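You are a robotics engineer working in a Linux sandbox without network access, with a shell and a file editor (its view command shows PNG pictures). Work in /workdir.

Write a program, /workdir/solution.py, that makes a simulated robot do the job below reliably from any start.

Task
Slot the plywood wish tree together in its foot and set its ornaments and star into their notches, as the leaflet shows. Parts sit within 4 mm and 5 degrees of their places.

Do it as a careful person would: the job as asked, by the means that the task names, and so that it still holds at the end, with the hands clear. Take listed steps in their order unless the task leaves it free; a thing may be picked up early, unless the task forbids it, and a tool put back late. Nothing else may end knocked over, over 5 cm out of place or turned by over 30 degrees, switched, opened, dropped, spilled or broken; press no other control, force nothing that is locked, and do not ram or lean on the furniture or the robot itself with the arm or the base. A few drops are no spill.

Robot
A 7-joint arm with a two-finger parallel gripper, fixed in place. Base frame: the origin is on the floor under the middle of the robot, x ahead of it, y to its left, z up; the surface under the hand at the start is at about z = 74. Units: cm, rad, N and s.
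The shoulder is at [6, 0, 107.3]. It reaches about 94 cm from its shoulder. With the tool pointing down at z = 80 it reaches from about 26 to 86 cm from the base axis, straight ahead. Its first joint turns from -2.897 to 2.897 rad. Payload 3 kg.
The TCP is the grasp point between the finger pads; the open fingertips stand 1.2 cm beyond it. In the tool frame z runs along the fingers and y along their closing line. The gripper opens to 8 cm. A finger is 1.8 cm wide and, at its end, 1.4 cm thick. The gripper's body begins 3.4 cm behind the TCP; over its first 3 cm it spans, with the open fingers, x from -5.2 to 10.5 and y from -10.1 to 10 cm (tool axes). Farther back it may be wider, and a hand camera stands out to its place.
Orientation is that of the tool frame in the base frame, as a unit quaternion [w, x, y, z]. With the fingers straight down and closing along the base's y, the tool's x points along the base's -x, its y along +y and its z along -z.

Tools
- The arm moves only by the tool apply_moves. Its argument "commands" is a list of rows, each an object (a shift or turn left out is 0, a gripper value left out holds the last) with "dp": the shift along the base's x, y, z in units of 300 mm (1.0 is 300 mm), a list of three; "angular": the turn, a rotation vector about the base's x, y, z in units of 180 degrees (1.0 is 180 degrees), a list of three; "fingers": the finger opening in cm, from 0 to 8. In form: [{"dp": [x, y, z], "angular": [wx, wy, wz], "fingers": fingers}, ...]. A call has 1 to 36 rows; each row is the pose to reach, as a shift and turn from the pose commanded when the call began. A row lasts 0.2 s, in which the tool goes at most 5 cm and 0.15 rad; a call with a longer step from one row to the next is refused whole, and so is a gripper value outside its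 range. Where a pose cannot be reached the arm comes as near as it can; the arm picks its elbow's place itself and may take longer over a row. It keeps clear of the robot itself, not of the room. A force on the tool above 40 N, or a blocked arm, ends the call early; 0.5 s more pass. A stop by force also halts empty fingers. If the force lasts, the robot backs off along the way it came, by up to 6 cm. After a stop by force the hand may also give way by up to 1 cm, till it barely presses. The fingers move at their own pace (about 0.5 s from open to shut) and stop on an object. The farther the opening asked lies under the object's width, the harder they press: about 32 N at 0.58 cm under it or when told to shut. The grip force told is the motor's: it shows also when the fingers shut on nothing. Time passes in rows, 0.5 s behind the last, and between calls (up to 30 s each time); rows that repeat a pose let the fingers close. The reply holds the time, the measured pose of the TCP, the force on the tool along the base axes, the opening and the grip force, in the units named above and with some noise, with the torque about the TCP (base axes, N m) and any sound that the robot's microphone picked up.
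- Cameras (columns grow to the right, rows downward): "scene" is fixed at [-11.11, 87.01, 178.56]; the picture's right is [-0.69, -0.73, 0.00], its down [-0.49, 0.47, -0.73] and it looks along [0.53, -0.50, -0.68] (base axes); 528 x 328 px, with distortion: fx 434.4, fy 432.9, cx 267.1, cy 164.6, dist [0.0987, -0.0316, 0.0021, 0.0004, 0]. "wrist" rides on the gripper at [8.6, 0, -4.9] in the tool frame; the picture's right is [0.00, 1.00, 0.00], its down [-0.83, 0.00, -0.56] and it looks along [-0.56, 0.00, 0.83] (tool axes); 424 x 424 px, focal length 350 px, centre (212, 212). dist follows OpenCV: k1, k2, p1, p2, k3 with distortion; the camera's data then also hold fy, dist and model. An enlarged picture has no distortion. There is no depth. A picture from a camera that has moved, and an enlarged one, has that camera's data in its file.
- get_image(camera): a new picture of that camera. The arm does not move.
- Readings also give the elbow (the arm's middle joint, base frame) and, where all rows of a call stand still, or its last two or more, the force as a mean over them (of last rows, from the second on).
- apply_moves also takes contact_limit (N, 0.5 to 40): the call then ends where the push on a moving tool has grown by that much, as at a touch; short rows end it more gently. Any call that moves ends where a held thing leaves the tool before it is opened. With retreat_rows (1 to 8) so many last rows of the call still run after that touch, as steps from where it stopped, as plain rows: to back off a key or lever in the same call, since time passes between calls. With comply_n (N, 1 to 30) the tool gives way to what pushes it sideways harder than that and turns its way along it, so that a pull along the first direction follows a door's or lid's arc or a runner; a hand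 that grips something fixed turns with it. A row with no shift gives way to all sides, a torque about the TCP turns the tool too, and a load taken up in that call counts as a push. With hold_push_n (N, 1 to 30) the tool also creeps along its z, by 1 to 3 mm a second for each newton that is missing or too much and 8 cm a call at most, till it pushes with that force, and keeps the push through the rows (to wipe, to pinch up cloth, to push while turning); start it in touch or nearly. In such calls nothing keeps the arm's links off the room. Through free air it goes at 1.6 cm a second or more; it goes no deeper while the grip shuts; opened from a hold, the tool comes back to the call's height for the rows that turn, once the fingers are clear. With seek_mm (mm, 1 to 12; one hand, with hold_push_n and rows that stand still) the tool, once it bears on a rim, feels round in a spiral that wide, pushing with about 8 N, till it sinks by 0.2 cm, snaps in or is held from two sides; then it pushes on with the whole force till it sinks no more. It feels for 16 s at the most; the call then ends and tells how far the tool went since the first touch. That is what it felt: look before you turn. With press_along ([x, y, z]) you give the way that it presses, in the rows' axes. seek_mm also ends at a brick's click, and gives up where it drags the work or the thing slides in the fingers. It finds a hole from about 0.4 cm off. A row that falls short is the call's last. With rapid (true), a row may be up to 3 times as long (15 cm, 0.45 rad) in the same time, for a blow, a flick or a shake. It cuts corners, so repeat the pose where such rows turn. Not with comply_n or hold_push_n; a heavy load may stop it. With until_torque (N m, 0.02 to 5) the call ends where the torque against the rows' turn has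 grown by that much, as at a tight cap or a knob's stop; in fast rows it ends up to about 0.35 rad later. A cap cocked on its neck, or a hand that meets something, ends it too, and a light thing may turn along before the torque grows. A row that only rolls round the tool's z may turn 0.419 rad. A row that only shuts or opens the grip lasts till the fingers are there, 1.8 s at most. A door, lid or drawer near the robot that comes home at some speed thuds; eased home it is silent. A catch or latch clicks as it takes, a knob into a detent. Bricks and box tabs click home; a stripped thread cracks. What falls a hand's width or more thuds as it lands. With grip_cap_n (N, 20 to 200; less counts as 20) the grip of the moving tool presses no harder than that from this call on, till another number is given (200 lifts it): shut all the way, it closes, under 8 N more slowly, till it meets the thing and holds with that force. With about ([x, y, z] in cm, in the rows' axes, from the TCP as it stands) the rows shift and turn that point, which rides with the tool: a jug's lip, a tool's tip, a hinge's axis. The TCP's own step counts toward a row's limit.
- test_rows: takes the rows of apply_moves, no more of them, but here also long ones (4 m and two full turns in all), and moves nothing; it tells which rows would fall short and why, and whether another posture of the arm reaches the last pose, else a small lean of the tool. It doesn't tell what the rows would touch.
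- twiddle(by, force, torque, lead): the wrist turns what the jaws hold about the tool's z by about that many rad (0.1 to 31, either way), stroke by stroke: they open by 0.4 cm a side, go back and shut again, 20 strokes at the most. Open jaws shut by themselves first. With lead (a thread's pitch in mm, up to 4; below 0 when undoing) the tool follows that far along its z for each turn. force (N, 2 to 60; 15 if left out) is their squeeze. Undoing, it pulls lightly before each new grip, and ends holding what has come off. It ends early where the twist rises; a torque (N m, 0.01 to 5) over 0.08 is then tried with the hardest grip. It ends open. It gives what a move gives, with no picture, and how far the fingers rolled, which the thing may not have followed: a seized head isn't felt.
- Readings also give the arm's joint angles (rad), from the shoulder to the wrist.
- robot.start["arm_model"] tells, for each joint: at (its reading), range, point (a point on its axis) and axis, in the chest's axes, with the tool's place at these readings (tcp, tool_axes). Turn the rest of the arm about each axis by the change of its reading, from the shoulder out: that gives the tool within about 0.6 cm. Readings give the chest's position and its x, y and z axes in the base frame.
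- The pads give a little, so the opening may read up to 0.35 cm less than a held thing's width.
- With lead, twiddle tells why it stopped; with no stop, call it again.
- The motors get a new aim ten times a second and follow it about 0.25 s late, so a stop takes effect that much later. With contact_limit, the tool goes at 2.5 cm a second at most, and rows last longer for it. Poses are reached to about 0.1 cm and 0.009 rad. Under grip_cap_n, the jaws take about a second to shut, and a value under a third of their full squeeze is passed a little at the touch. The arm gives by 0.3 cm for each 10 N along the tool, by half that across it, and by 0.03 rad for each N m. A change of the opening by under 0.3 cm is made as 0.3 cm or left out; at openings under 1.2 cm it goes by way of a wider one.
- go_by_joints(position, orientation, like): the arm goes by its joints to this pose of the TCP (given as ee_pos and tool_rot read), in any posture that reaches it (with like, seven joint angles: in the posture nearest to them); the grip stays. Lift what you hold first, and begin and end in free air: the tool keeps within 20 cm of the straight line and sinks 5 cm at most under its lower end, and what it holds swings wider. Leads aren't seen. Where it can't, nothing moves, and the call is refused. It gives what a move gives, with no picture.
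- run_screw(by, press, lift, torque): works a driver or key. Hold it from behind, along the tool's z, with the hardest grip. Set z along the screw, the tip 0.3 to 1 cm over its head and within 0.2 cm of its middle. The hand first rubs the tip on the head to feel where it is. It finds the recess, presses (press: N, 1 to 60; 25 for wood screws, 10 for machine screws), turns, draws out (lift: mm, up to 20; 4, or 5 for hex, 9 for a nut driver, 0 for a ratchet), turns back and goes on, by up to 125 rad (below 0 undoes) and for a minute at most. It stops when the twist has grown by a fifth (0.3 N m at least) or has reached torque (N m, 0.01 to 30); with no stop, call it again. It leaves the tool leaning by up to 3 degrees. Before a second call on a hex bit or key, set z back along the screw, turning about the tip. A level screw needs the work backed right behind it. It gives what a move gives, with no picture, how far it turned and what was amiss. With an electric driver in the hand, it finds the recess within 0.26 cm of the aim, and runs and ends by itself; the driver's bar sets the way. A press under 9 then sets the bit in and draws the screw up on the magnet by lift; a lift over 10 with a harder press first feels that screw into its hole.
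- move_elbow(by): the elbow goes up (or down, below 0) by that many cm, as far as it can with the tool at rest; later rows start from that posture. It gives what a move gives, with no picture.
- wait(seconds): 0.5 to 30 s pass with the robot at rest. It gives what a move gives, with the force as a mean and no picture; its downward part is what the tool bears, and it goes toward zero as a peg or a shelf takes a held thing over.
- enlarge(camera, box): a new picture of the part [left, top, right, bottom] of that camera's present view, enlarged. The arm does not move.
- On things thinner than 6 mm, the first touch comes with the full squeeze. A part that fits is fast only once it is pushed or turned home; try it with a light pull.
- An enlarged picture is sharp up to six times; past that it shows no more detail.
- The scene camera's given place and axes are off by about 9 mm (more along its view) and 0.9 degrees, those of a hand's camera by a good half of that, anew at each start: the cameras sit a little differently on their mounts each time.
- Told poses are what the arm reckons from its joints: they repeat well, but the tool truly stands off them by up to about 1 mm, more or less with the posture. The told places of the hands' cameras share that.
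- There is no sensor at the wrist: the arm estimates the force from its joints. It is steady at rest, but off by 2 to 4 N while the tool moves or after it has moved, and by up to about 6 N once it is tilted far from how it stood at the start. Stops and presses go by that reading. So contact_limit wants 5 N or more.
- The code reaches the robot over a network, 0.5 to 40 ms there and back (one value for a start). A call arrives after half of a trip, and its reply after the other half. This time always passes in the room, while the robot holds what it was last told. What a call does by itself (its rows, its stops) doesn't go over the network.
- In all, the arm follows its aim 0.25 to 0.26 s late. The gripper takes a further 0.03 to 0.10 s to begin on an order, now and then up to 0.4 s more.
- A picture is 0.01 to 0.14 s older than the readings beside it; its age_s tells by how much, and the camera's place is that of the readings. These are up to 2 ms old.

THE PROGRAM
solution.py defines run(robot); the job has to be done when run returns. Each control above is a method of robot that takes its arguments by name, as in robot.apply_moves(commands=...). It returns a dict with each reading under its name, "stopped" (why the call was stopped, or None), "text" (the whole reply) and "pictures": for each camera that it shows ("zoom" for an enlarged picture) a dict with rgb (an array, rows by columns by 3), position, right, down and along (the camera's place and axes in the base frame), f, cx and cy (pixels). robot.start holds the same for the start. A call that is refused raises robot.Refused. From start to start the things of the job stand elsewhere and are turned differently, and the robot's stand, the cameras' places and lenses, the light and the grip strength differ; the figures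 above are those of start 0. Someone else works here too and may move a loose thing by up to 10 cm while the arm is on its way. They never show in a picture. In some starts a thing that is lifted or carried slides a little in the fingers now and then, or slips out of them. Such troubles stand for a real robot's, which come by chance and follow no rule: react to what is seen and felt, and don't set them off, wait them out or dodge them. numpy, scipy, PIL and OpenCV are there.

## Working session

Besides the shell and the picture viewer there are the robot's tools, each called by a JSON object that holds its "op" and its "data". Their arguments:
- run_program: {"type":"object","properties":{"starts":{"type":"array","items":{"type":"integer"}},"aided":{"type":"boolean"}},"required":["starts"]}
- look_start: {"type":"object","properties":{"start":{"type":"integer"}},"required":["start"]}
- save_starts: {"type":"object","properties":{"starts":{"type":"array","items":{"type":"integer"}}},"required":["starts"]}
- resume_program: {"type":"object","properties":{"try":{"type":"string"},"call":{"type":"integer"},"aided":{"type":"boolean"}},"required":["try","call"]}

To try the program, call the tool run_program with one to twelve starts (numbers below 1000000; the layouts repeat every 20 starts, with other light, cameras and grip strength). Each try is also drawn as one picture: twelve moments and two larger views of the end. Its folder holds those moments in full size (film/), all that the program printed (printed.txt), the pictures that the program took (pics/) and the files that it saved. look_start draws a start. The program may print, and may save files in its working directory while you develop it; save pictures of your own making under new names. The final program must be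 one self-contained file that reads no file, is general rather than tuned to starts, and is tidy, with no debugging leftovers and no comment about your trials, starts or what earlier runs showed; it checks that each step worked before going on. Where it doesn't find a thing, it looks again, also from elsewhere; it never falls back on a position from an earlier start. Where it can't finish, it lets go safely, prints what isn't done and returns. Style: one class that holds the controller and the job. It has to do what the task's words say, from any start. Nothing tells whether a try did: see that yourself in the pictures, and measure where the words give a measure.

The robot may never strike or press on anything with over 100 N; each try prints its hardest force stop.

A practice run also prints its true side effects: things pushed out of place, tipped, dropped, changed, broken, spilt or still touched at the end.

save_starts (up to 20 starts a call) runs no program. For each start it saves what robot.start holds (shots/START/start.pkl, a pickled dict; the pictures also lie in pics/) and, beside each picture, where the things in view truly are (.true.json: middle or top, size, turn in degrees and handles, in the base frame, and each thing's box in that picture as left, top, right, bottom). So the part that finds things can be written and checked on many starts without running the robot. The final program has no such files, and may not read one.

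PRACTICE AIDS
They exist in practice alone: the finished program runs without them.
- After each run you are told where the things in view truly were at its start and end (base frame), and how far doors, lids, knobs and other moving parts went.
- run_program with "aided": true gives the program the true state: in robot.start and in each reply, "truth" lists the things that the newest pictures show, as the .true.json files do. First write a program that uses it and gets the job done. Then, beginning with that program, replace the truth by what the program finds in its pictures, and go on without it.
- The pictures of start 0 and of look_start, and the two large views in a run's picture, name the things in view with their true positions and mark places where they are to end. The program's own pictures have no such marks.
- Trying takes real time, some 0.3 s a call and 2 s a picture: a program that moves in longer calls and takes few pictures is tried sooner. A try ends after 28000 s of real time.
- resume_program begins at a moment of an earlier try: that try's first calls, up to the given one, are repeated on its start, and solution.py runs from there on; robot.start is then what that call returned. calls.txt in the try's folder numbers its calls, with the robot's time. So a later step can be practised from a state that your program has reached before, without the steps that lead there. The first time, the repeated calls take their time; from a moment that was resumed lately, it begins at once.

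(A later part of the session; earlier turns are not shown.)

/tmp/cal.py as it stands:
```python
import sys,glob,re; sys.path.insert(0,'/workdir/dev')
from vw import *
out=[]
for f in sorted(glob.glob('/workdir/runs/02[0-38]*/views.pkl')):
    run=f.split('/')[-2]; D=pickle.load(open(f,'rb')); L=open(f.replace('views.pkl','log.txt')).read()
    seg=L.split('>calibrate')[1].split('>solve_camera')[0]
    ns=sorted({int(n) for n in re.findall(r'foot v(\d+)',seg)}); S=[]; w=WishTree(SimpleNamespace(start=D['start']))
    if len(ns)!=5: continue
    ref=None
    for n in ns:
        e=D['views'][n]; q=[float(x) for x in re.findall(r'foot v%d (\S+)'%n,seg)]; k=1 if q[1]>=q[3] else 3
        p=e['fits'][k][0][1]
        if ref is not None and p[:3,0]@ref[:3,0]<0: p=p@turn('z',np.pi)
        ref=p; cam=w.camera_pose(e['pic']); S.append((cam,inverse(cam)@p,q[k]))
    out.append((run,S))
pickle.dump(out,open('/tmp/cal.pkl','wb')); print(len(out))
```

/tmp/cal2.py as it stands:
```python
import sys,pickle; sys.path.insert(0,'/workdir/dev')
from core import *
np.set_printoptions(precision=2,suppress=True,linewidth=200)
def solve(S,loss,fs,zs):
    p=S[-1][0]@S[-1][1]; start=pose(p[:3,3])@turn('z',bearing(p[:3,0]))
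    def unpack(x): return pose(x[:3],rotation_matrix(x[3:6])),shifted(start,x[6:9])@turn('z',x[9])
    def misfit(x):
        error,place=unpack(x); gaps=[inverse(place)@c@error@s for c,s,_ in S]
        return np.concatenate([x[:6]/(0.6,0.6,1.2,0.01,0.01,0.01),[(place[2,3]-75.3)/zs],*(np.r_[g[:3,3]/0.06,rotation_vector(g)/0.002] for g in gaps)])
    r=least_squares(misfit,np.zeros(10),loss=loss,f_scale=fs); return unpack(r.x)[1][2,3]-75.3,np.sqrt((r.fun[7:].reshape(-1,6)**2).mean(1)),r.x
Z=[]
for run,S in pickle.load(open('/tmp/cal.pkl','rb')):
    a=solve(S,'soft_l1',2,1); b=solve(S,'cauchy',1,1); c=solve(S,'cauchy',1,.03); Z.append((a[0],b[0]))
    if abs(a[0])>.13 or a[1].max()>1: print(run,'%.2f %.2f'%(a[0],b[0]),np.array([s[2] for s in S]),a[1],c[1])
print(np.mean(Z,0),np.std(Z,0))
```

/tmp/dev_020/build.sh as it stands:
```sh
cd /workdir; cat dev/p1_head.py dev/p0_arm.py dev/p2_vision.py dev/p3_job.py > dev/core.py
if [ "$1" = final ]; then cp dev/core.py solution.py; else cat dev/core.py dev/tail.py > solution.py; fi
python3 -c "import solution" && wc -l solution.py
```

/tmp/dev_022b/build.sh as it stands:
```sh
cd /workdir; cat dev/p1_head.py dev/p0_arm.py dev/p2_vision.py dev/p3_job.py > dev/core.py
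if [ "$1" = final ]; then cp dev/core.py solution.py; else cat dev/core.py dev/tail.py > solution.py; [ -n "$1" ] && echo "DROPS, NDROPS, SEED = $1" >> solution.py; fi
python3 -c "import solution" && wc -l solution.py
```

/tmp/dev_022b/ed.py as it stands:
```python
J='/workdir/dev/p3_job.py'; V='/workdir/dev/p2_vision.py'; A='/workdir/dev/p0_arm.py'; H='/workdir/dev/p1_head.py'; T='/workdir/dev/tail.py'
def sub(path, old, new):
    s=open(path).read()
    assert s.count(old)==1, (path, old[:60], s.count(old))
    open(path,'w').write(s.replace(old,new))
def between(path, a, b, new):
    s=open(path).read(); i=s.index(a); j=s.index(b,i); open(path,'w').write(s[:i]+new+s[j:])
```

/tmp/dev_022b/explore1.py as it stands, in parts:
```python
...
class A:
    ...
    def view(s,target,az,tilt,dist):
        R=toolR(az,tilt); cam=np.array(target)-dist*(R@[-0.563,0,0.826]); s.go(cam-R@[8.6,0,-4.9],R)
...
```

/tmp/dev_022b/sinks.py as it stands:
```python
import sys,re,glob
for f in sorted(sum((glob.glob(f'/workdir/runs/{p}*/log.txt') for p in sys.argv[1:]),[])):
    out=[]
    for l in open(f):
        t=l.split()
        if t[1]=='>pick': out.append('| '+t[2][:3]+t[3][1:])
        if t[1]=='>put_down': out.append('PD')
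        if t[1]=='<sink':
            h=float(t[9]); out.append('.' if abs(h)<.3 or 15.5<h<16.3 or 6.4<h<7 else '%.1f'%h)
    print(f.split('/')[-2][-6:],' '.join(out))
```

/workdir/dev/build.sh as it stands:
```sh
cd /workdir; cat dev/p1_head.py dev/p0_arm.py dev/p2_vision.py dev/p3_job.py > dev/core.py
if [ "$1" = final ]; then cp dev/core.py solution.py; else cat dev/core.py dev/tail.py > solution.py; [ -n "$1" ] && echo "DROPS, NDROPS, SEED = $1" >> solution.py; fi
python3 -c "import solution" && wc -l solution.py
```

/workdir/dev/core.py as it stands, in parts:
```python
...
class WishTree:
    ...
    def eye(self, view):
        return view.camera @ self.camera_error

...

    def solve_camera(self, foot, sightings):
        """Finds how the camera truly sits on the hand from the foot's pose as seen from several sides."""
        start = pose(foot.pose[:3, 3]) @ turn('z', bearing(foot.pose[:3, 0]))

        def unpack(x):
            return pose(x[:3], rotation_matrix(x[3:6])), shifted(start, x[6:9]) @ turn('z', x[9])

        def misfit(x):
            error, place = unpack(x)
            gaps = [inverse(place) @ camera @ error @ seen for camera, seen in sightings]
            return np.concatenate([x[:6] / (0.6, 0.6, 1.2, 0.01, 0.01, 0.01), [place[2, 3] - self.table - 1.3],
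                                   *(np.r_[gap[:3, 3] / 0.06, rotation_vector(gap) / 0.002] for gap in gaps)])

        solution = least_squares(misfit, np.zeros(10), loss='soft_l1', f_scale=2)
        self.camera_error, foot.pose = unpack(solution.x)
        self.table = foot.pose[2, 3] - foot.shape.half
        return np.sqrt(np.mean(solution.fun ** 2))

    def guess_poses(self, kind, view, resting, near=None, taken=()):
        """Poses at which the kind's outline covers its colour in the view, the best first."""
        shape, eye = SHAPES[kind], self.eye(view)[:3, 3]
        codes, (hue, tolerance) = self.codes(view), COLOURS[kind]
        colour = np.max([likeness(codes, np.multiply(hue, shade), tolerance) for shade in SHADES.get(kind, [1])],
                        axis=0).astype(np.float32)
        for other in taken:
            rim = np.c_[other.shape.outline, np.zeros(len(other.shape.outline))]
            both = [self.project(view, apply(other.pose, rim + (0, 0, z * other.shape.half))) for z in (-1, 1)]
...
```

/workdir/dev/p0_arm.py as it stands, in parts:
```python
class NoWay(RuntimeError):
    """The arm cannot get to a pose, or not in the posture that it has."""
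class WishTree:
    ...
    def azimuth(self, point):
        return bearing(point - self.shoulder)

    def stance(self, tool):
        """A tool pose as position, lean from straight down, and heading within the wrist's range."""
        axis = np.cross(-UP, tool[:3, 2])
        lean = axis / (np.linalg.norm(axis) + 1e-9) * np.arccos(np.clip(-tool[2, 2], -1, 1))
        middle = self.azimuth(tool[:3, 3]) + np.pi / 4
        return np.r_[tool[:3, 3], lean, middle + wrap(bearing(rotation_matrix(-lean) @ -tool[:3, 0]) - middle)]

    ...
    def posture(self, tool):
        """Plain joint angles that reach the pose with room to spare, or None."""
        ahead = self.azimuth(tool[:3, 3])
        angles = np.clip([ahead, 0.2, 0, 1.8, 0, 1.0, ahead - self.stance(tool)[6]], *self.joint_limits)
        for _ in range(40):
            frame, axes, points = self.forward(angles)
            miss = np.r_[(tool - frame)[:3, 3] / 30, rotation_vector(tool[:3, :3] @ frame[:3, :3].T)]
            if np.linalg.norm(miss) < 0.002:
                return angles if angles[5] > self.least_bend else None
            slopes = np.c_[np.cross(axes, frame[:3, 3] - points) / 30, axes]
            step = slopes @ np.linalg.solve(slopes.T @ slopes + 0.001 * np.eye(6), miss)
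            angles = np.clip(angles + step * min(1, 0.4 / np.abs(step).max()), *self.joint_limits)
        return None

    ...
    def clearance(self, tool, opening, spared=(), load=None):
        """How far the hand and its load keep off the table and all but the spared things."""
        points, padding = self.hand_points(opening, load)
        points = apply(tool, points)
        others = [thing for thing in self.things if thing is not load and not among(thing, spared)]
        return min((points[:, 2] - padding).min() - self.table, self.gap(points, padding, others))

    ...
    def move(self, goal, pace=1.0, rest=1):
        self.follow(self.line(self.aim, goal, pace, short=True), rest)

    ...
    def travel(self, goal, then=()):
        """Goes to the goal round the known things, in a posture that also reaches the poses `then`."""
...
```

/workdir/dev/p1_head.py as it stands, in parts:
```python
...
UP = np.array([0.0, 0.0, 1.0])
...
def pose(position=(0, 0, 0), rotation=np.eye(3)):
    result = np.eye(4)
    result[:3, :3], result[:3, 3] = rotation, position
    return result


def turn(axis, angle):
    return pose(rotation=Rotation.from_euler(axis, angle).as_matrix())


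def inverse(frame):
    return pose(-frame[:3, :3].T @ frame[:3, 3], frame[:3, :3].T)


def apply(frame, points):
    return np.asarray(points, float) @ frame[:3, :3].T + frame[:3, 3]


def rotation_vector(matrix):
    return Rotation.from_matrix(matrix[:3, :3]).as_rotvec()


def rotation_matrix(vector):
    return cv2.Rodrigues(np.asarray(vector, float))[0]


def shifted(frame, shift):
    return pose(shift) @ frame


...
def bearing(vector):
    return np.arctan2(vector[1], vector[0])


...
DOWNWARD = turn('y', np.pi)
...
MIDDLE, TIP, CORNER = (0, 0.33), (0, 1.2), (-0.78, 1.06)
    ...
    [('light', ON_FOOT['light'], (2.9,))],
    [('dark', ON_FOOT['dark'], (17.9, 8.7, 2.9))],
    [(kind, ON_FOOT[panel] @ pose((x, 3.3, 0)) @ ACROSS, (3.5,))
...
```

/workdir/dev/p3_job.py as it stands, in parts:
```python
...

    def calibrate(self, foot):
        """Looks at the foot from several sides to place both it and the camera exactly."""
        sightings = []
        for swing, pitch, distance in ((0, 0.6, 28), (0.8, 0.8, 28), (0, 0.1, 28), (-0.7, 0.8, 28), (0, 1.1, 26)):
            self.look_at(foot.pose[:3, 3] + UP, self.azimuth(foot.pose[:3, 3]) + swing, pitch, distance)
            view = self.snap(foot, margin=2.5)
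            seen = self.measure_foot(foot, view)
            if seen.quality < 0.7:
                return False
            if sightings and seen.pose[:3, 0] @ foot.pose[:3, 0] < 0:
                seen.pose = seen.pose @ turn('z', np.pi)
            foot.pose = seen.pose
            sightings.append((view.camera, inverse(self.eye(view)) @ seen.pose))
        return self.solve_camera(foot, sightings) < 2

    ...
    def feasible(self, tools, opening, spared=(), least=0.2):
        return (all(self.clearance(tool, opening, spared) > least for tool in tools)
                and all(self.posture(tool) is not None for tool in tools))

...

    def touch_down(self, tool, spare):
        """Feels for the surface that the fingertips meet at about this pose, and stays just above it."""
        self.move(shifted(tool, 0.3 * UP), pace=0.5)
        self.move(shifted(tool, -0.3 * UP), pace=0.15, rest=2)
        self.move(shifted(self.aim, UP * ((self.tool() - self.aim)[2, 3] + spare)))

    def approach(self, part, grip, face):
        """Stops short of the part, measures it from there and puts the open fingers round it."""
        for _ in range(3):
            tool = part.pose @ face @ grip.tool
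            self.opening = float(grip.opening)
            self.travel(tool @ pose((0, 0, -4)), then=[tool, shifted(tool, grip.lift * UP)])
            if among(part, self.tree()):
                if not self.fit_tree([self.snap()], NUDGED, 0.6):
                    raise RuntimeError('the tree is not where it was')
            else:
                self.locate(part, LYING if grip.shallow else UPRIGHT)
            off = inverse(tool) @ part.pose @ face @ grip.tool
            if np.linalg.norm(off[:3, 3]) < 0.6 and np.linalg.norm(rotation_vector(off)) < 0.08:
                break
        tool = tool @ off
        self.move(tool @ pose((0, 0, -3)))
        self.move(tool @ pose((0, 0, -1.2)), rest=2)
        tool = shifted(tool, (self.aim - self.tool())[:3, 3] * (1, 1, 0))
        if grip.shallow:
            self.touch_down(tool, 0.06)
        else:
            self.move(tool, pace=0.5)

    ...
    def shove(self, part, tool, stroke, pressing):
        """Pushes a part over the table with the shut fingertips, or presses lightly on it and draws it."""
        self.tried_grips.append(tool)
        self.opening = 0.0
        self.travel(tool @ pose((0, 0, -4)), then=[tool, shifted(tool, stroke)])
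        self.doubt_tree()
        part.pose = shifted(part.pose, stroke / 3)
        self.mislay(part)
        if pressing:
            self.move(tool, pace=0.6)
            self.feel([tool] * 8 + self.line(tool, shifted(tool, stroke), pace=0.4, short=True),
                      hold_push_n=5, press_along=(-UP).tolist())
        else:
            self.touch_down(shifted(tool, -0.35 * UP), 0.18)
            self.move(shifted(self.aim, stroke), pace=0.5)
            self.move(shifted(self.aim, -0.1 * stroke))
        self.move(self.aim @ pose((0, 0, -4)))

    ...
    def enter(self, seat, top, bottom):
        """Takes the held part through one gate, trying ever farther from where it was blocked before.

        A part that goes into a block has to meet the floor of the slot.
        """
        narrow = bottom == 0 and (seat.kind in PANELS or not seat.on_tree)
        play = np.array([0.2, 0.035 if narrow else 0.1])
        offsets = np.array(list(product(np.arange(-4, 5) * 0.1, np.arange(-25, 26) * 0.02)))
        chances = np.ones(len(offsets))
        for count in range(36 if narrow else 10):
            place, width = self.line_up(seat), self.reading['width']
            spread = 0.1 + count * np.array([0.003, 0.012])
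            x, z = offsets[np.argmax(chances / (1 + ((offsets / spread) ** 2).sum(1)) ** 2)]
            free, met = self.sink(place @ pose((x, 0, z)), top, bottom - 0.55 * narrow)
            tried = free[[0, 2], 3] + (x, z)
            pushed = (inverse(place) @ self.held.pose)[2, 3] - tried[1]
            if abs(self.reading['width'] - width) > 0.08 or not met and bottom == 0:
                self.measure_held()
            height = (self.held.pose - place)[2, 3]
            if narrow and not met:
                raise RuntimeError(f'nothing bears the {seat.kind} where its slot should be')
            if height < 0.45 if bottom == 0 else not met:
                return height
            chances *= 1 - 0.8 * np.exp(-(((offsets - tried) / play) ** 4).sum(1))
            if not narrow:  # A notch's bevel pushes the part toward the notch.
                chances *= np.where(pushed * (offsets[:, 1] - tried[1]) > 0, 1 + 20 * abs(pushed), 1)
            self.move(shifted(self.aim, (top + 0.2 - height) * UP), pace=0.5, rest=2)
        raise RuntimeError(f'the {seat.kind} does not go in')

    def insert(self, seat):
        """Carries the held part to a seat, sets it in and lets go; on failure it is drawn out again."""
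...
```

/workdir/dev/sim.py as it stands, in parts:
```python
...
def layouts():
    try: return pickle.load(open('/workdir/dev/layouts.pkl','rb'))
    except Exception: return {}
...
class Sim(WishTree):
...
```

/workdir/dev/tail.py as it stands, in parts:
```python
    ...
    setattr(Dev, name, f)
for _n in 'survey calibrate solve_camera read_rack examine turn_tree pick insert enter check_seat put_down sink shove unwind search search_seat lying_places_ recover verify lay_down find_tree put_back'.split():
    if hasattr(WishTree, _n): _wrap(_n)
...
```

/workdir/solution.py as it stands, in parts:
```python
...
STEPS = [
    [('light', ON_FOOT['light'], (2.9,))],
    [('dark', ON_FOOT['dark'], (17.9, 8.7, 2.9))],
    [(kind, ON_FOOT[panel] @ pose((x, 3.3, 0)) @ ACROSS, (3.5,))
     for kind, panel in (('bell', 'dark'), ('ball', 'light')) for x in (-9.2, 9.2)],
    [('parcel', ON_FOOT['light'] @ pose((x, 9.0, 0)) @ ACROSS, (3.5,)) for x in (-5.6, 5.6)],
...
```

View /workdir/dev/m.png

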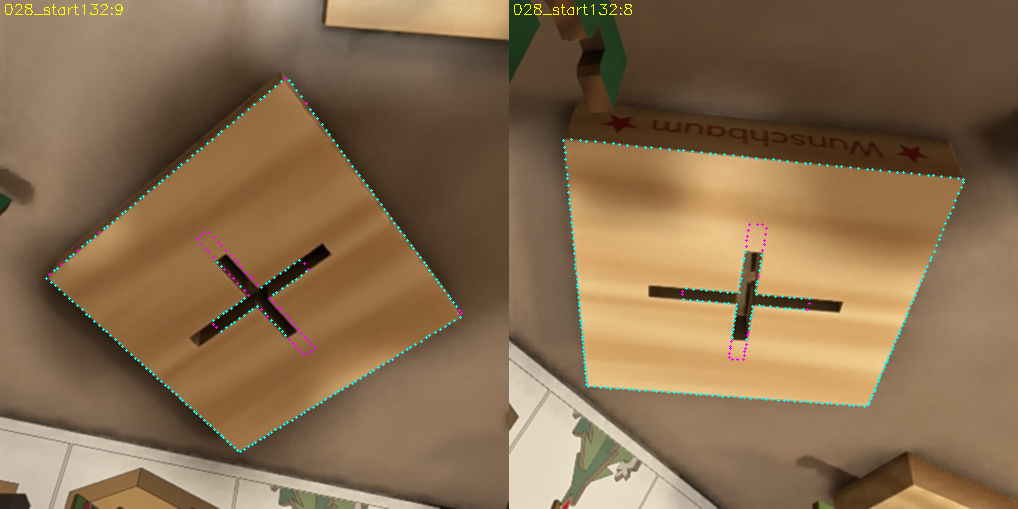

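```bash
cd /workdir; sed -i "s/    if len(ns)!=5: continue/    if len(ns)!=5 or len(re.findall(r'foot v',seg))!=20: continue/" /tmp/cal.py; python3 /tmp/cal.py; python3 /tmp/cal2.py
```

```text
39
020_start112 0.02 -0.00 [0.98 0.98 0.98 1.   0.99] [0.37 0.28 1.3  0.7  0.44] [0.19 0.22 1.51 0.62 0.47]
020_start113 -0.01 0.02 [0.99 1.   0.99 1.   1.  ] [0.37 2.03 1.38 0.67 0.89] [0.37 2.12 1.36 0.64 0.93]
020_start118 -0.13 -0.14 [0.96 0.96 0.99 0.96 1.  ] [0.38 0.64 0.27 0.79 0.36] [0.23 0.69 0.67 0.92 0.3 ]
020_start119 0.05 0.05 [0.99 1.   1.   1.   0.99] [0.27 0.92 0.84 1.14 0.93] [0.22 0.87 0.87 1.19 0.97]
021_start113 -0.02 0.00 [0.98 1.   0.98 1.   1.  ] [0.56 2.11 1.31 0.81 0.92] [0.53 2.2  1.25 0.88 1.04]
021_start118 -0.13 -0.13 [0.97 0.97 0.99 0.93 1.  ] [0.45 0.75 0.32 1.05 0.32] [0.33 0.8  0.68 1.17 0.22]
022_start120 -0.14 -0.15 [1.   1.   0.99 1.   1.  ] [0.27 0.58 0.18 0.64 0.39] [0.22 0.57 0.64 0.65 0.44]
022_start124 0.15 0.15 [0.99 1.   0.98 1.   0.99] [0.2  0.75 0.43 0.83 0.53] [0.27 0.83 0.43 0.82 0.52]
023_start120 -0.15 -0.15 [0.99 1.   0.99 1.   1.  ] [0.26 0.64 0.18 0.67 0.4 ] [0.2  0.64 0.66 0.68 0.43]
028_start129 -0.14 -0.13 [0.99 1.   1.   1.   0.98] [0.18 0.36 0.26 0.37 0.31] [0.23 0.36 0.28 0.38 0.34]
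028_start132 0.37 0.33 [0.96 0.99 0.86 0.98 1.  ] [0.69 0.54 2.53 0.74 0.49] [0.6  0.33 3.6  0.6  0.2 ]
028_start134 -0.02 -0.03 [1. 1. 1. 1. 1.] [1.28 0.67 0.59 0.74 0.58] [1.48 0.83 0.52 0.52 0.54]
028_start135 -0.15 -0.14 [1.   1.   1.   0.98 1.  ] [0.1  0.38 0.36 0.11 0.33] [0.08 0.39 0.54 0.15 0.31]
[-0.04 -0.04] [0.1  0.09]
```

```bash
cd /workdir; cat > /tmp/e.py <<'E'
from ed import *
between(J,'    def touch_down(self','    def approach(','''    def touch_down(self, tool, reach, spare):
        """Feels for what the fingertips meet within `reach` of this pose, and stays `spare` above it."""
        with suppress(RuntimeError):
            for height in np.arange(reach, -reach - 0.01, -0.2):
                self.move(shifted(tool, height * UP), pace=0.5, rest=2)
                if (self.tool() - self.aim)[2, 3] > 0.17:
                    break
        self.move(shifted(self.aim, UP * ((self.tool() - self.aim)[2, 3] + spare)))

''')
sub(J,"self.touch_down(tool, 0.06)","self.touch_down(tool, 0.3, 0.06)")
sub(J,"self.touch_down(shifted(tool, -0.35 * UP), 0.18)","self.touch_down(shifted(tool, -0.35 * UP), 0.3, 0.18)")
sub(J,'''    def calibrate(self, foot):
        """Looks at the foot from several sides to place both it and the camera exactly."""''','''    def feel_top(self, foot):
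        """The height of the foot's top as the shut fingertips find it."""
        spots = apply(foot.pose, [(x, y, foot.shape.half + TIP[1]) for x, y in product((-4, 4), repeat=2)])
        for spot, swing in product(sorted(spots, key=np.linalg.norm), (0, 0.8, -0.8, 1.5)):
            tool = pose(spot) @ turn('z', self.azimuth(spot) + swing) @ DOWNWARD
            if self.feasible([tool, shifted(tool, 4 * UP)], 0, [foot], 1.5):
                self.opening = 0.0
                self.travel(shifted(tool, 4 * UP), then=[tool])
                self.touch_down(tool, 0.9, 4)
                return self.aim[2, 3] - 4 - TIP[1]
        raise NoWay('found no place to touch the foot')

    def calibrate(self, foot):
        """Looks at the foot from several sides and touches it, to place both it and the camera exactly."""''')
sub(J,"sightings.append((view.camera, inverse(self.eye(view)) @ seen.pose))\n        return self.solve_camera(foot, sightings) < 2",
 "sightings.append((view.camera, inverse(self.eye(view)) @ seen.pose, 1 + 20 * (1 - seen.quality)))\n        return self.solve_camera(foot, sightings, self.feel_top(foot)) < 2")
between(V,'    def solve_camera(','    def guess_poses(','''    def solve_camera(self, foot, sightings, top):
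        """Finds how the camera truly sits on the hand, from the foot's height and its pose in several views.

        A sighting is the camera's told pose, the foot's pose in it, and how doubtful that is. Gives the misfit.
        """
        self.table = top - 2 * foot.shape.half
        start = pose((*foot.pose[:2, 3], top - foot.shape.half)) @ turn('z', bearing(foot.pose[:3, 0]))

        def unpack(x):
            return pose(x[:3], rotation_matrix(x[3:6])), shifted(start, (*x[6:8], 0)) @ turn('z', x[8])

        def misfit(x):
            error, place = unpack(x)
            gaps = [(inverse(place) @ camera @ error @ seen, doubt) for camera, seen, doubt in sightings]
            return np.concatenate([x[:6] / (0.6, 0.6, 1.2, 0.01, 0.01, 0.01),
                                   *(np.r_[gap[:3, 3] / 0.06, rotation_vector(gap) / 0.002] / doubt
                                     for gap, doubt in gaps)])

        solution = least_squares(misfit, np.zeros(9), loss='soft_l1', f_scale=1.5)
        self.camera_error, foot.pose = unpack(solution.x)
        return np.sqrt(np.mean(solution.fun ** 2))

''')
sub(A,'''        angles = np.clip([ahead, 0.2, 0, 1.8, 0, 1.0, ahead - self.stance(tool)[6]], *self.joint_limits)
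        for _ in range(40):''','''        slack = 0.06 * bool(self.held)  # A part seldom sits in the fingers quite as planned.
        limits = self.joint_limits + [[-slack], [slack]]
        angles = np.clip([ahead, 0.2, 0, 1.8, 0, 1.0, ahead - self.stance(tool)[6]], *limits)
        for _ in range(40):''')
sub(A,"angles[5] > self.least_bend else None","angles[5] > self.least_bend - 3 * slack else None")
sub(A,"np.abs(step).max()), *self.joint_limits)","np.abs(step).max()), *limits)")
sub(H,"(17.9, 8.7, 2.9)","(17.9, 10.5, 8.7, 2.9)")
sub(T," sink shove "," sink shove feel_top ")
E
PYTHONPATH=dev python3 /tmp/e.py; sh dev/build.sh; python3 - <<'E'
import sys; sys.path.insert(0,'/workdir/dev')
from sim import *
for n,L in sorted(layouts().items()):
    s=Sim(L); s.touch_down=lambda t,a,b: s.move(shifted(t,4*UP))
    try: print(n,'%.2f'%s.feel_top(s.foot), s.aim[:2,3]-s.foot.pose[:2,3], '%.1f'%s.clearance(shifted(s.aim,-4*UP),0,[s.foot]),end=' | ')
    except NoWay as e: print(n,e)
E
python3 dev/sinks.py 028 | tail -15; grep "<sink" runs/028_start136/log.txt | awk '$1>560 && $1<990' | awk '{printf "%s/%s/%s ", $4,$6,$10; print $12,$13,$14}' | tr '\n' ';' | cut -c1-1200; python3 dev/vw.py x 028_start136:97 028_start136:110
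```

```text
1826 solution.py
0 76.46 [-4.3 -3.7] 2.6 | 1 76.51 [-4.5 -3.4] 1.9 | 2 76.55 [-5.6 -1.1] 2.6 | 3 76.58 [-3.9 -4.1] 2.6 | 4 76.49 [-0.8 -5.6] 2.0 | 5 76.47 [-5.5 -1.4] 2.6 | 6 76.58 [-3.6 -4.4] 2.2 | 7 76.53 [-3.6 -4.3] 2.6 | 8 76.53 [ 1.2 -5.5] 2.6 | 9 76.51 [-5.6 -1. ] 2.6 | 10 76.54 [ 0.3 -5.6] 2.6 | 11 76.45 [-4.8 -3.1] 2.6 | 12 76.62 [-3.2 -4.6] 2.6 | 13 76.59 [-5.5  1.4] 2.6 | 14 76.49 [-5.5 -1.3] 2.6 | 15 76.56 [-3.6 -4.4] 2.6 | 16 76.53 [-4.1 -3.9] 2.1 | 17 76.67 [-3.7 -4.3] 2.6 | 18 76.47 [-4. -4.] 2.6 | 19 76.65 [-5.4  1.7] 2.6 | art126 | lig7.5/10 1.6 1.6 . | dar2.2/-0 . . 1.6 1.6 1.6 . | bel0.8/18 . | bal1.0/18 . | bel0.8/18 . | bal1.0/18 . | par3.4/32 PD . | par3.4/50 | par3.4/60 . | par3.4/18 . | sta5.7/-0 .
art127 | lig7.5/28 1.6 1.6 1.6 . | dar2.2/-0 . . . | bel0.8/18 . | bal1.0/18 . | bel0.8/18 . | bal1.0/18 . | par3.4/25 . | par3.4/25 . | sta5.7/-0 .
art128 | lig7.5/20 . | dar2.2/-0 . . . | bal1.0/18 . | bel0.8/18 . | bal1.0/18 . | bel0.8/18 | bel0.8/50 . | par3.4/18 . | par3.4/18 . | sta5.7/10 .
art129 | lig7.5/36 . | dar2.2/10 . . 1.6 1.6 . | bel0.8/18 . | bal4.2/36 . | bel0.8/18 . | bal1.0/18 . | par3.4/18 . | par3.4/25 . | sta5.7/-0 .
art130 | lig7.5/20 1.6 1.6 1.6 1.6 . | dar2.2/-0 . . 1.6 . | bel0.8/18 . | bal1.0/18 . | bel0.8/18 . | bal1.0/18 . | par3.4/25 PD 0.8 0.8 . | par3.4/25 PD 0.9 0.9 0.9 0.9 0.9 . | par3.4/18 . | par3.4/18 . | sta5.7/-0 .
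art131 | lig7.5/28 1.7 1.7 1.7 1.7 1.7 . | dar2.2/-0 . . 1.7 . | bel0.8/18 PD 0.9 0.9 0.9 0.9 0.8 . | bel0.8/18 PD . | bel0.8/18 PD 0.9 0.9 0.9 0.9 0.8 0.9 . | bel0.8/18 PD . | bel0.8/50 . | bal1.0/18 . | bal1.0/18 . | bel0.8/50 . | par3.4/25 . | par3.4/18 . | sta5.7/10 .
art132 | lig7.5/28 . | dar2.2/10 . . . | bel0.8/18 | bel0.8/18 . | bal1.0/18 | bal1.0/18 | bal1.0/18 | bal1.0/18 . | bel0.8/18 . | bal1.0/18 | bal1.0/18 | bal1.0/18 | bal1.0/18 | bal1.0/18 | bal1.0/18
art133 | lig7.5/10 1.7 1.6 . | dar2.2/-0 . . . | bel0.8/18 . | bel0.8/18 . | bal1.0/18 PD . | bal1.0/18 . | bal1.0/18 | bal4.2/-179 PD | bal4.2/-179 PD . | bal4.2/50 . | par3.4/25 . | par3.4/25 . | sta5.7/10 .
art134 | lig7.5/36 1.7 1.7 1.7 . | dar2.2/-0 . 9.2 PD 1.6 1.6 . | dar2.2/10 . . 1.6 . | bel0.8/18 . | bal1.0/18 . | bal1.0/18 . | bel0.8/18 0.9 0.9 . | par3.4/18 . | par3.4/25 . | sta5.7/-0 .
art135 | lig7.5/28 1.6 . | dar2.2/-0 . . . | bel0.8/18 PD . | bel0.8/18 . | bal1.0/18 . | bel0.8/18 . | bal1.0/18 . | par3.4/18 . | par3.4/25 . | sta5.7/-0 .
art136 | lig7.5/10 1.6 . | dar2.2/-0 . . . | bel0.8/18 . | bal1.0/18 . | bal1.0/18 . | bel0.8/18 . | par3.4/25 PD 0.9 0.9 0.9 0.9 0.9 0.9 0.9 0.9 0.9 0.9 0.9 0.9 0.9 0.9 0.9 0.9 0.9 0.9 0.9 0.9 0.9 0.9 0.9 0.9 0.9 0.9 0.9 0.9 0.9 0.9 0.9 0.9 0.9 0.9 0.9 0.9 PD . | par3.4/50 . | par3.4/18 . | sta5.7/-0 .
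art137 | lig7.5/10 . | dar2.2/-0 . . 1.6 . | bal4.2/36 . | bel0.8/18 . | bal1.0/18 . | bel0.8/18 . | par3.4/18 . | par3.4/25 . | sta5.7/10 .
-0.00/-0.02/0.94 [0. 0.] ;-0.00/0.02/0.92 [0. 0.04] ;0.02/-0.03/0.93 [ 0. -0.06];-0.02/-0.01/0.94 [-0. 0.02] ;-0.08/-0.03/0.93 [0. 0.1] ;-0.02/-0.01/0.93 [0. 0.12] ;0.00/0.08/0.92 [-0. -0.14] ;-0.02/-0.01/0.93 [-0. -0.14] ;0.02/-0.03/0.93 [-0. 0.16] ;-0.01/0.06/0.93 [0. 0.18] ;-0.06/-0.04/0.92 [0. 0.18] ;-0.02/-0.01/0.95 [0. 0.18] ;-0.00/0.03/0.92 [ 0. -0.2];0.01/0.03/0.92 [ 0. -0.22];0.01/-0.02/0.93 [-0. -0.12] ;0.03/0.02/0.93 [-0. -0.24] ;-0.02/-0.05/0.92 [-0. -0.28] ;0.01/-0.02/0.93 [-0. -0.28] ;-0.06/0.05/0.94 [0. 0.3] ;0.03/0.01/0.92 [0. 0.3] ;-0.01/-0.03/0.93 [ 0. -0.26];-0.01/-0.05/0.91 [0. 0.2] ;-0.03/0.01/0.93 [-0. -0.38] ;0.00/0.01/0.94 [0. 0.4] ;-0.06/0.04/0.93 [0. 0.2] ;-0.02/-0.01/0.93 [ 0. -0.42];0.02/0.01/0.94 [0. 0.2] ;0.02/-0.03/0.93 [-0. 0.46] ;-0.01/-0.01/0.95 [0. 0.48] ;0.04/0.02/0.92 [ 0. -0.48];-0.01/-0.00/0.92 [ 0. -0.5];-0.02/0.03/0.92 [-0.2 -0.1] ;0.08/0.01/0.93 [0.2 0.02] ;-0.03/-0.01/0.93 [-0.2 -0.24] ;-0.06/-0.03/0.91 [0.2 0.08] ;-0.04/0.05/0.95 [-0.2 0.3] ;
```

View /workdir/dev/m.png

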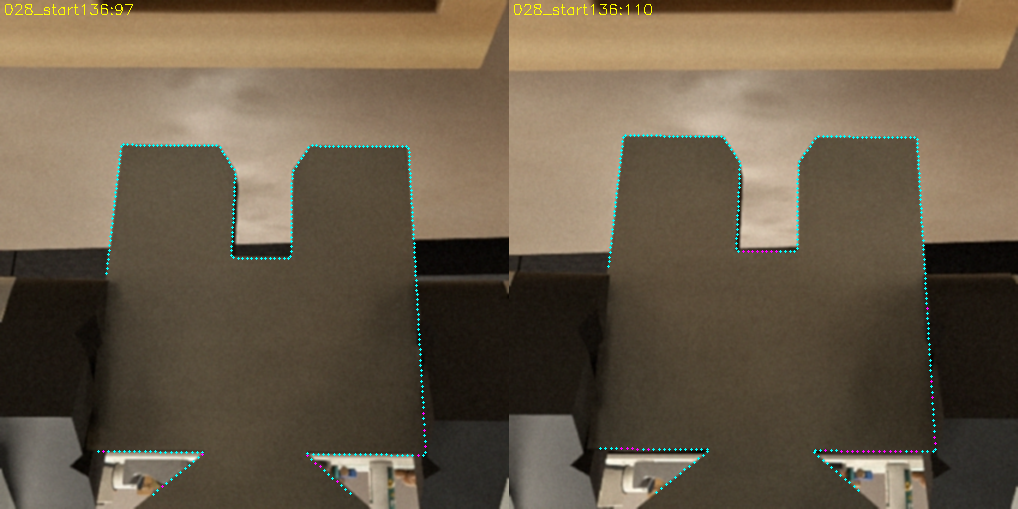

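```bash
cd /workdir; sed -i 's/range(36 if narrow else 10)/range(36 if seat.kind in PANELS else 10)/' dev/p3_job.py; sh dev/build.sh "['light','dark'], 1, 1"; cat >> solution.py <<'E'
STEPS[:] = STEPS[:2]
E
```

```text
1827 solution.py
```

{"op": "run_program", "data": {"starts": [132,134,120,121,122,123,124,125]}}

```text
start 132: the program ran to its end; ended at 677 s after 459 calls; force stops 1, the hardest at 40 N; side effects: none; picture: runs/029_start132/film.png
truly, at the start (base frame, cm): tree foot middle [43.9, 67.3, 75.3], turned 10.0 degrees; light green tree panel middle [25.2, 85.3, 83.1], turned -20.0 degrees; dark green tree panel middle [54.9, 48.0, 84.9], turned -66.0 degrees; ball ornament middle [20.8, 65.5, 76.9], turned -33.0 degrees; bell ornament middle [26.3, 61.9, 76.9], turned -33.0 degrees; parcel ornament middle [31.9, 58.3, 76.9], turned -33.0 degrees; parcel ornament middle [42.0, 44.8, 76.9], turned -64.0 degrees; star ornament middle [44.9, 38.8, 77.4], turned -64.0 degrees; ball ornament middle [47.8, 32.9, 76.9], turned -64.0 degrees; bell ornament middle [50.8, 27.0, 76.9], turned -64.0 degrees; ornament holder middle [26.3, 61.9, 74.8], turned -33.0 degrees
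truly, at the end (base frame, cm): tree foot middle [43.8, 67.3, 75.3], turned 10.0 degrees; light green tree panel middle [3.0, 58.9, 74.3], turned 44.0 degrees; dark green tree panel middle [54.9, 48.0, 84.9], turned -66.0 degrees; ball ornament middle [16.8, 67.2, 76.9], turned -37.0 degrees; bell ornament middle [22.0, 63.2, 76.9], turned -37.0 degrees; parcel ornament middle [26.8, 59.6, 76.9], turned -37.0 degrees; parcel ornament middle [42.0, 44.8, 76.9], turned -64.0 degrees; star ornament middle [44.9, 38.8, 77.4], turned -64.0 degrees; ball ornament middle [47.8, 32.9, 76.9], turned -64.0 degrees; bell ornament middle [50.8, 27.0, 76.9], turned -64.0 degrees
setback: the light slipped out of the fingers
setback: the light cannot be set in as it is held
setback: the light cannot be set in as it is held
setback: the light cannot be set in as it is held
setback: stopped in row 1: the force on the tool passed its limit at 40 N (the readings are from after the stop); the commanded pose is now the measured one
not done: light (not set), dark (not set)
filled -- --

start 134: the program ran to its end; ended at 247 s after 192 calls; force stops 1, the hardest at 40 N; side effects: none; picture: runs/029_start134/film.png
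truly, at the start (base frame, cm): tree foot middle [67.6, 32.1, 75.3], turned 149.0 degrees; light green tree panel middle [70.1, 57.5, 83.1], turned -101.0 degrees; dark green tree panel middle [66.3, 4.7, 84.9], turned -80.0 degrees; ball ornament middle [56.8, 62.6, 76.9], turned -82.0 degrees; bell ornament middle [57.6, 56.1, 76.9], turned -82.0 degrees; parcel ornament middle [58.5, 49.5, 76.9], turned -82.0 degrees; parcel ornament middle [53.6, 11.0, 76.9], turned -88.0 degrees; star ornament middle [53.8, 4.4, 77.4], turned -88.0 degrees; ball ornament middle [54.0, -2.2, 76.9], turned -88.0 degrees; bell ornament middle [54.3, -8.8, 76.9], turned -88.0 degrees; ornament holder middle [53.9, 1.1, 74.8], turned -88.0 degrees; panel holder middle [66.3, 4.7, 75.2], turned -80.0 degrees
truly, at the end (base frame, cm): tree foot middle [67.6, 32.1, 75.3], turned 149.0 degrees; light green tree panel middle [67.9, 32.3, 83.3], turned -31.0 degrees; dark green tree panel middle [71.2, -10.4, 74.3], turned 81.0 degrees; ball ornament middle [56.8, 62.6, 76.9], turned -82.0 degrees; bell ornament middle [57.6, 56.1, 76.9], turned -82.0 degrees; parcel ornament middle [58.5, 49.5, 76.9], turned -82.0 degrees; parcel ornament middle [53.6, 11.0, 76.9], turned -88.0 degrees; star ornament middle [53.8, 4.4, 77.4], turned -88.0 degrees; ball ornament middle [54.0, -2.2, 76.9], turned -88.0 degrees; bell ornament middle [54.3, -8.8, 76.9], turned -88.0 degrees
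setback: the dark slipped out of the fingers
setback: stopped in row 1: the force on the tool passed its limit at 40 N (the readings are from after the stop); the commanded pose is now the measured one
setback: the tree is not where it was
setback: the tree is not where it was
setback: the tree is not where it was
setback: the tree is not where it was
not done: light (not checked), dark (not set)
filled li --

start 120: the program ran to its end; ended at 286 s after 244 calls; force stops 0; side effects: none; picture: runs/029_start120/film.png
truly, at the start (base frame, cm): tree foot middle [67.9, 20.8, 75.3], turned -4.0 degrees; light green tree panel middle [62.6, 51.1, 83.1], turned -70.0 degrees; dark green tree panel middle [64.0, -5.6, 84.9], turned -69.0 degrees; ball ornament middle [39.8, 40.1, 76.9], turned -52.0 degrees; bell ornament middle [43.9, 34.9, 76.9], turned -52.0 degrees; parcel ornament middle [48.0, 29.7, 76.9], turned -52.0 degrees; parcel ornament middle [52.8, 17.6, 76.9], turned -95.0 degrees; star ornament middle [52.2, 11.0, 77.4], turned -95.0 degrees; ball ornament middle [51.6, 4.5, 76.9], turned -95.0 degrees; bell ornament middle [50.9, -2.1, 76.9], turned -95.0 degrees; ornament holder middle [43.9, 34.9, 74.8], turned -52.0 degrees; ornament holder middle [51.9, 7.7, 74.8], turned -95.0 degrees; panel holder middle [62.6, 51.1, 75.2], turned -70.0 degrees
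truly, at the end (base frame, cm): tree foot middle [67.9, 20.8, 75.3], turned -4.0 degrees; light green tree panel middle [67.9, 20.8, 83.3], turned -4.0 degrees; dark green tree panel middle [67.9, 20.8, 85.1], turned -94.0 degrees; ball ornament middle [39.8, 40.1, 76.9], turned -52.0 degrees; bell ornament middle [43.9, 34.9, 76.9], turned -52.0 degrees; parcel ornament middle [48.0, 29.7, 76.9], turned -52.0 degrees; parcel ornament middle [52.8, 17.6, 76.9], turned -95.0 degrees; star ornament middle [52.2, 11.0, 77.4], turned -95.0 degrees; ball ornament middle [51.6, 4.5, 76.9], turned -95.0 degrees; bell ornament middle [50.9, -2.1, 76.9], turned -95.0 degrees
setback: the light slipped out of the fingers
the tree is finished
filled li da

start 121: the program ran to its end; ended at 486 s after 408 calls; force stops 0; side effects: none; picture: runs/029_start121/film.png
truly, at the start (base frame, cm): tree foot middle [52.7, 23.5, 75.3], turned 82.0 degrees; light green tree panel middle [72.8, 51.0, 83.1], turned -116.0 degrees; dark green tree panel middle [65.9, 8.3, 84.9], turned -88.0 degrees; ball ornament middle [59.7, 56.3, 76.9], turned -94.0 degrees; bell ornament middle [59.3, 49.8, 76.9], turned -94.0 degrees; parcel ornament middle [58.9, 43.2, 76.9], turned -94.0 degrees; parcel ornament middle [55.1, 9.3, 76.9], turned -99.0 degrees; star ornament middle [54.1, 2.8, 77.4], turned -99.0 degrees; ball ornament middle [53.0, -3.8, 76.9], turned -99.0 degrees; bell ornament middle [52.0, -10.3, 76.9], turned -99.0 degrees; ornament holder middle [53.6, -0.5, 74.8], turned -99.0 degrees; panel holder middle [65.9, 8.3, 75.2], turned -88.0 degrees
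truly, at the end (base frame, cm): tree foot middle [52.7, 23.2, 75.3], turned 81.0 degrees; light green tree panel middle [52.7, 23.2, 83.3], turned 81.0 degrees; dark green tree panel middle [52.7, 23.1, 85.1], turned -9.0 degrees; ball ornament middle [57.3, 62.1, 76.9], turned -128.0 degrees; bell ornament middle [53.3, 56.8, 76.9], turned -128.0 degrees; parcel ornament middle [49.7, 52.2, 76.9], turned -128.0 degrees; parcel ornament middle [55.1, 9.3, 76.9], turned -99.0 degrees; star ornament middle [54.1, 2.8, 77.4], turned -99.0 degrees; ball ornament middle [53.0, -3.8, 76.9], turned -99.0 degrees; bell ornament middle [52.0, -10.3, 76.9], turned -99.0 degrees; ornament holder middle [53.6, -0.5, 74.8], turned -99.0 degrees
setback: the light slipped out of the fingers
setback: the light slipped out of the fingers
setback: the light does not sit in its place
the tree is finished
filled li da

start 122: the program ran to its end; ended at 635 s after 397 calls; force stops 1, the hardest at 40 N; side effects: none; picture: runs/029_start122/film.png
truly, at the start (base frame, cm): tree foot middle [71.5, 15.3, 75.3], turned 56.0 degrees; light green tree panel middle [68.4, 39.2, 83.1], turned -78.0 degrees; dark green tree panel middle [69.1, -4.6, 84.9], turned -128.0 degrees; ball ornament middle [50.9, 39.3, 76.9], turned -78.0 degrees; bell ornament middle [52.2, 32.8, 76.9], turned -78.0 degrees; parcel ornament middle [53.5, 26.3, 76.9], turned -78.0 degrees; parcel ornament middle [54.0, 12.5, 76.9], turned -89.0 degrees; star ornament middle [54.0, 5.9, 77.4], turned -89.0 degrees; ball ornament middle [54.1, -0.7, 76.9], turned -89.0 degrees; bell ornament middle [54.2, -7.3, 76.9], turned -89.0 degrees; ornament holder middle [54.1, 2.6, 74.8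], turned -89.0 degrees; panel holder middle [69.1, -4.6, 75.2], turned -128.0 degrees
truly, at the end (base frame, cm): tree foot middle [71.5, 15.3, 75.3], turned 56.0 degrees; light green tree panel middle [39.7, 43.4, 74.3], turned -177.0 degrees; dark green tree panel middle [69.1, -4.6, 84.9], turned -128.0 degrees; ball ornament middle [51.9, 38.5, 76.9], turned -84.0 degrees; bell ornament middle [52.6, 31.7, 76.9], turned -84.0 degrees; parcel ornament middle [53.3, 25.4, 76.9], turned -84.0 degrees; parcel ornament middle [54.0, 12.5, 76.9], turned -89.0 degrees; star ornament middle [54.0, 5.9, 77.4], turned -89.0 degrees; ball ornament middle [54.1, -0.7, 76.9], turned -89.0 degrees; bell ornament middle [54.2, -7.3, 76.9], turned -89.0 degrees
setback: the light slipped out of the fingers
setback: the light cannot be set in as it is held
setback: stopped in row 1: the force on the tool passed its limit at 40 N (the readings are from after the stop); the commanded pose is now the measured one
setback: the light is not where it was
setback: the light cannot be set in as it is held
not done: light (not set), dark (not set)
filled -- --

start 123: the program ran to its end; ended at 500 s after 337 calls; force stops 0; side effects: none; picture: runs/029_start123/film.png
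truly, at the start (base frame, cm): tree foot middle [70.3, 11.6, 75.3], turned -179.0 degrees; light green tree panel middle [65.8, 37.7, 83.1], turned -87.0 degrees; dark green tree panel middle [66.6, -11.5, 84.9], turned -93.0 degrees; ball ornament middle [55.8, 47.7, 76.9], turned -120.0 degrees; bell ornament middle [52.5, 42.0, 76.9], turned -120.0 degrees; parcel ornament middle [49.2, 36.3, 76.9], turned -120.0 degrees; parcel ornament middle [53.1, 18.6, 76.9], turned -101.0 degrees; star ornament middle [51.8, 12.1, 77.4], turned -101.0 degrees; ball ornament middle [50.5, 5.6, 76.9], turned -101.0 degrees; bell ornament middle [49.2, -0.8, 76.9], turned -101.0 degrees; ornament holder middle [52.5, 42.0, 74.8], turned -120.0 degrees; ornament holder middle [51.2, 8.9, 74.8], turned -101.0 degrees; panel holder middle [65.8, 37.7, 75.2], turned -87.0 degrees
truly, at the end (base frame, cm): tree foot middle [70.3, 11.6, 75.3], turned -179.0 degrees; light green tree panel middle [37.5, 41.3, 74.3], turned 61.0 degrees; dark green tree panel middle [66.6, -11.5, 84.9], turned -93.0 degrees; ball ornament middle [55.8, 47.7, 76.9], turned -120.0 degrees; bell ornament middle [52.5, 42.0, 76.9], turned -120.0 degrees; parcel ornament middle [49.2, 36.3, 76.9], turned -120.0 degrees; parcel ornament middle [53.1, 18.6, 76.9], turned -101.0 degrees; star ornament middle [51.8, 12.1, 77.4], turned -101.0 degrees; ball ornament middle [50.5, 5.6, 76.9], turned -101.0 degrees; bell ornament middle [49.2, -0.8, 76.9], turned -101.0 degrees
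setback: the light slipped out of the fingers
setback: the light cannot be set in as it is held
setback: the light cannot be set in as it is held
setback: the light cannot be set in as it is held
setback: the light cannot be set in as it is held
setback: the light cannot be set in as it is held
not done: light (not set), dark (not set)
filled -- --

start 124: the program ran to its end; ended at 177 s after 117 calls; force stops 0; side effects: none; picture: runs/029_start124/film.png
truly, at the start (base frame, cm): tree foot middle [42.1, 67.0, 75.3], turned 37.0 degrees; light green tree panel middle [29.0, 85.0, 83.1], turned -56.0 degrees; dark green tree panel middle [57.6, 44.8, 84.9], turned -50.0 degrees; ball ornament middle [12.8, 67.3, 76.9], turned -41.0 degrees; bell ornament middle [17.8, 63.0, 76.9], turned -41.0 degrees; parcel ornament middle [22.8, 58.7, 76.9], turned -41.0 degrees; parcel ornament middle [35.7, 42.9, 76.9], turned -64.0 degrees; star ornament middle [38.6, 37.0, 77.4], turned -64.0 degrees; ball ornament middle [41.4, 31.0, 76.9], turned -64.0 degrees; bell ornament middle [44.3, 25.1, 76.9], turned -64.0 degrees; ornament holder middle [40.0, 34.0, 74.8], turned -64.0 degrees
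truly, at the end (base frame, cm): tree foot middle [42.1, 67.0, 75.3], turned 37.0 degrees; light green tree panel middle [34.1, 90.0, 75.8], turned -47.0 degrees; dark green tree panel middle [57.6, 44.8, 84.9], turned -50.0 degrees; ball ornament middle [12.8, 67.3, 76.9], turned -41.0 degrees; bell ornament middle [17.8, 63.0, 76.9], turned -41.0 degrees; parcel ornament middle [22.8, 58.7, 76.9], turned -41.0 degrees; parcel ornament middle [35.7, 42.9, 76.9], turned -64.0 degrees; star ornament middle [38.6, 37.0, 77.4], turned -64.0 degrees; ball ornament middle [41.4, 31.0, 76.9], turned -64.0 degrees; bell ornament middle [44.3, 25.1, 76.9], turned -64.0 degrees
setback: the light slipped out of the fingers
setback: the light slipped out of the fingers
setback: no part of this step can be taken to its place
setback: no part of this step can be taken to its place
setback: no part of this step can be taken to its place
setback: no part of this step can be taken to its place
not done: light (not set), dark (not set)
filled -- --

start 125: the program ran to its end; ended at 444 s after 325 calls; force stops 1, the hardest at 40 N; side effects: none; picture: runs/029_start125/film.png
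truly, at the start (base frame, cm): tree foot middle [71.7, 12.2, 75.3], turned 150.0 degrees; light green tree panel middle [72.1, 40.8, 83.1], turned -101.0 degrees; dark green tree panel middle [69.9, -17.5, 84.9], turned -124.0 degrees; ball ornament middle [51.1, 36.5, 76.9], turned -97.0 degrees; bell ornament middle [50.3, 29.9, 76.9], turned -97.0 degrees; parcel ornament middle [49.4, 23.4, 76.9], turned -97.0 degrees; parcel ornament middle [51.5, 11.8, 76.9], turned -88.0 degrees; star ornament middle [51.7, 5.2, 77.4], turned -88.0 degrees; ball ornament middle [51.9, -1.4, 76.9], turned -88.0 degrees; bell ornament middle [52.2, -8.0, 76.9], turned -88.0 degrees; ornament holder middle [51.8, 1.9, 74.8], turned -88.0 degrees
truly, at the end (base frame, cm): tree foot middle [71.7, 12.2, 75.3], turned 150.0 degrees; light green tree panel middle [71.6, 12.2, 83.3], turned -30.0 degrees; dark green tree panel middle [49.8, -24.6, 74.3], turned -119.0 degrees; ball ornament middle [51.1, 36.5, 76.9], turned -97.0 degrees; bell ornament middle [50.3, 29.9, 76.9], turned -97.0 degrees; parcel ornament middle [49.4, 23.4, 76.9], turned -97.0 degrees; parcel ornament middle [51.5, 11.8, 76.9], turned -88.0 degrees; star ornament middle [51.7, 5.2, 77.4], turned -88.0 degrees; ball ornament middle [51.9, -1.4, 77.0], turned -88.0 degrees; bell ornament middle [52.2, -8.2, 76.9], turned -88.0 degrees
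setback: the dark slipped out of the fingers
setback: the dark cannot be set in as it is held
setback: stopped in row 2: the force on the tool passed its limit at 40 N (the readings are from after the stop); the commanded pose is now the measured one
setback: the dark cannot be set in as it is held
setback: the dark cannot be set in as it is held
setback: the dark cannot be set in as it is held
not done: light (not checked), dark (not set)
filled li --
```

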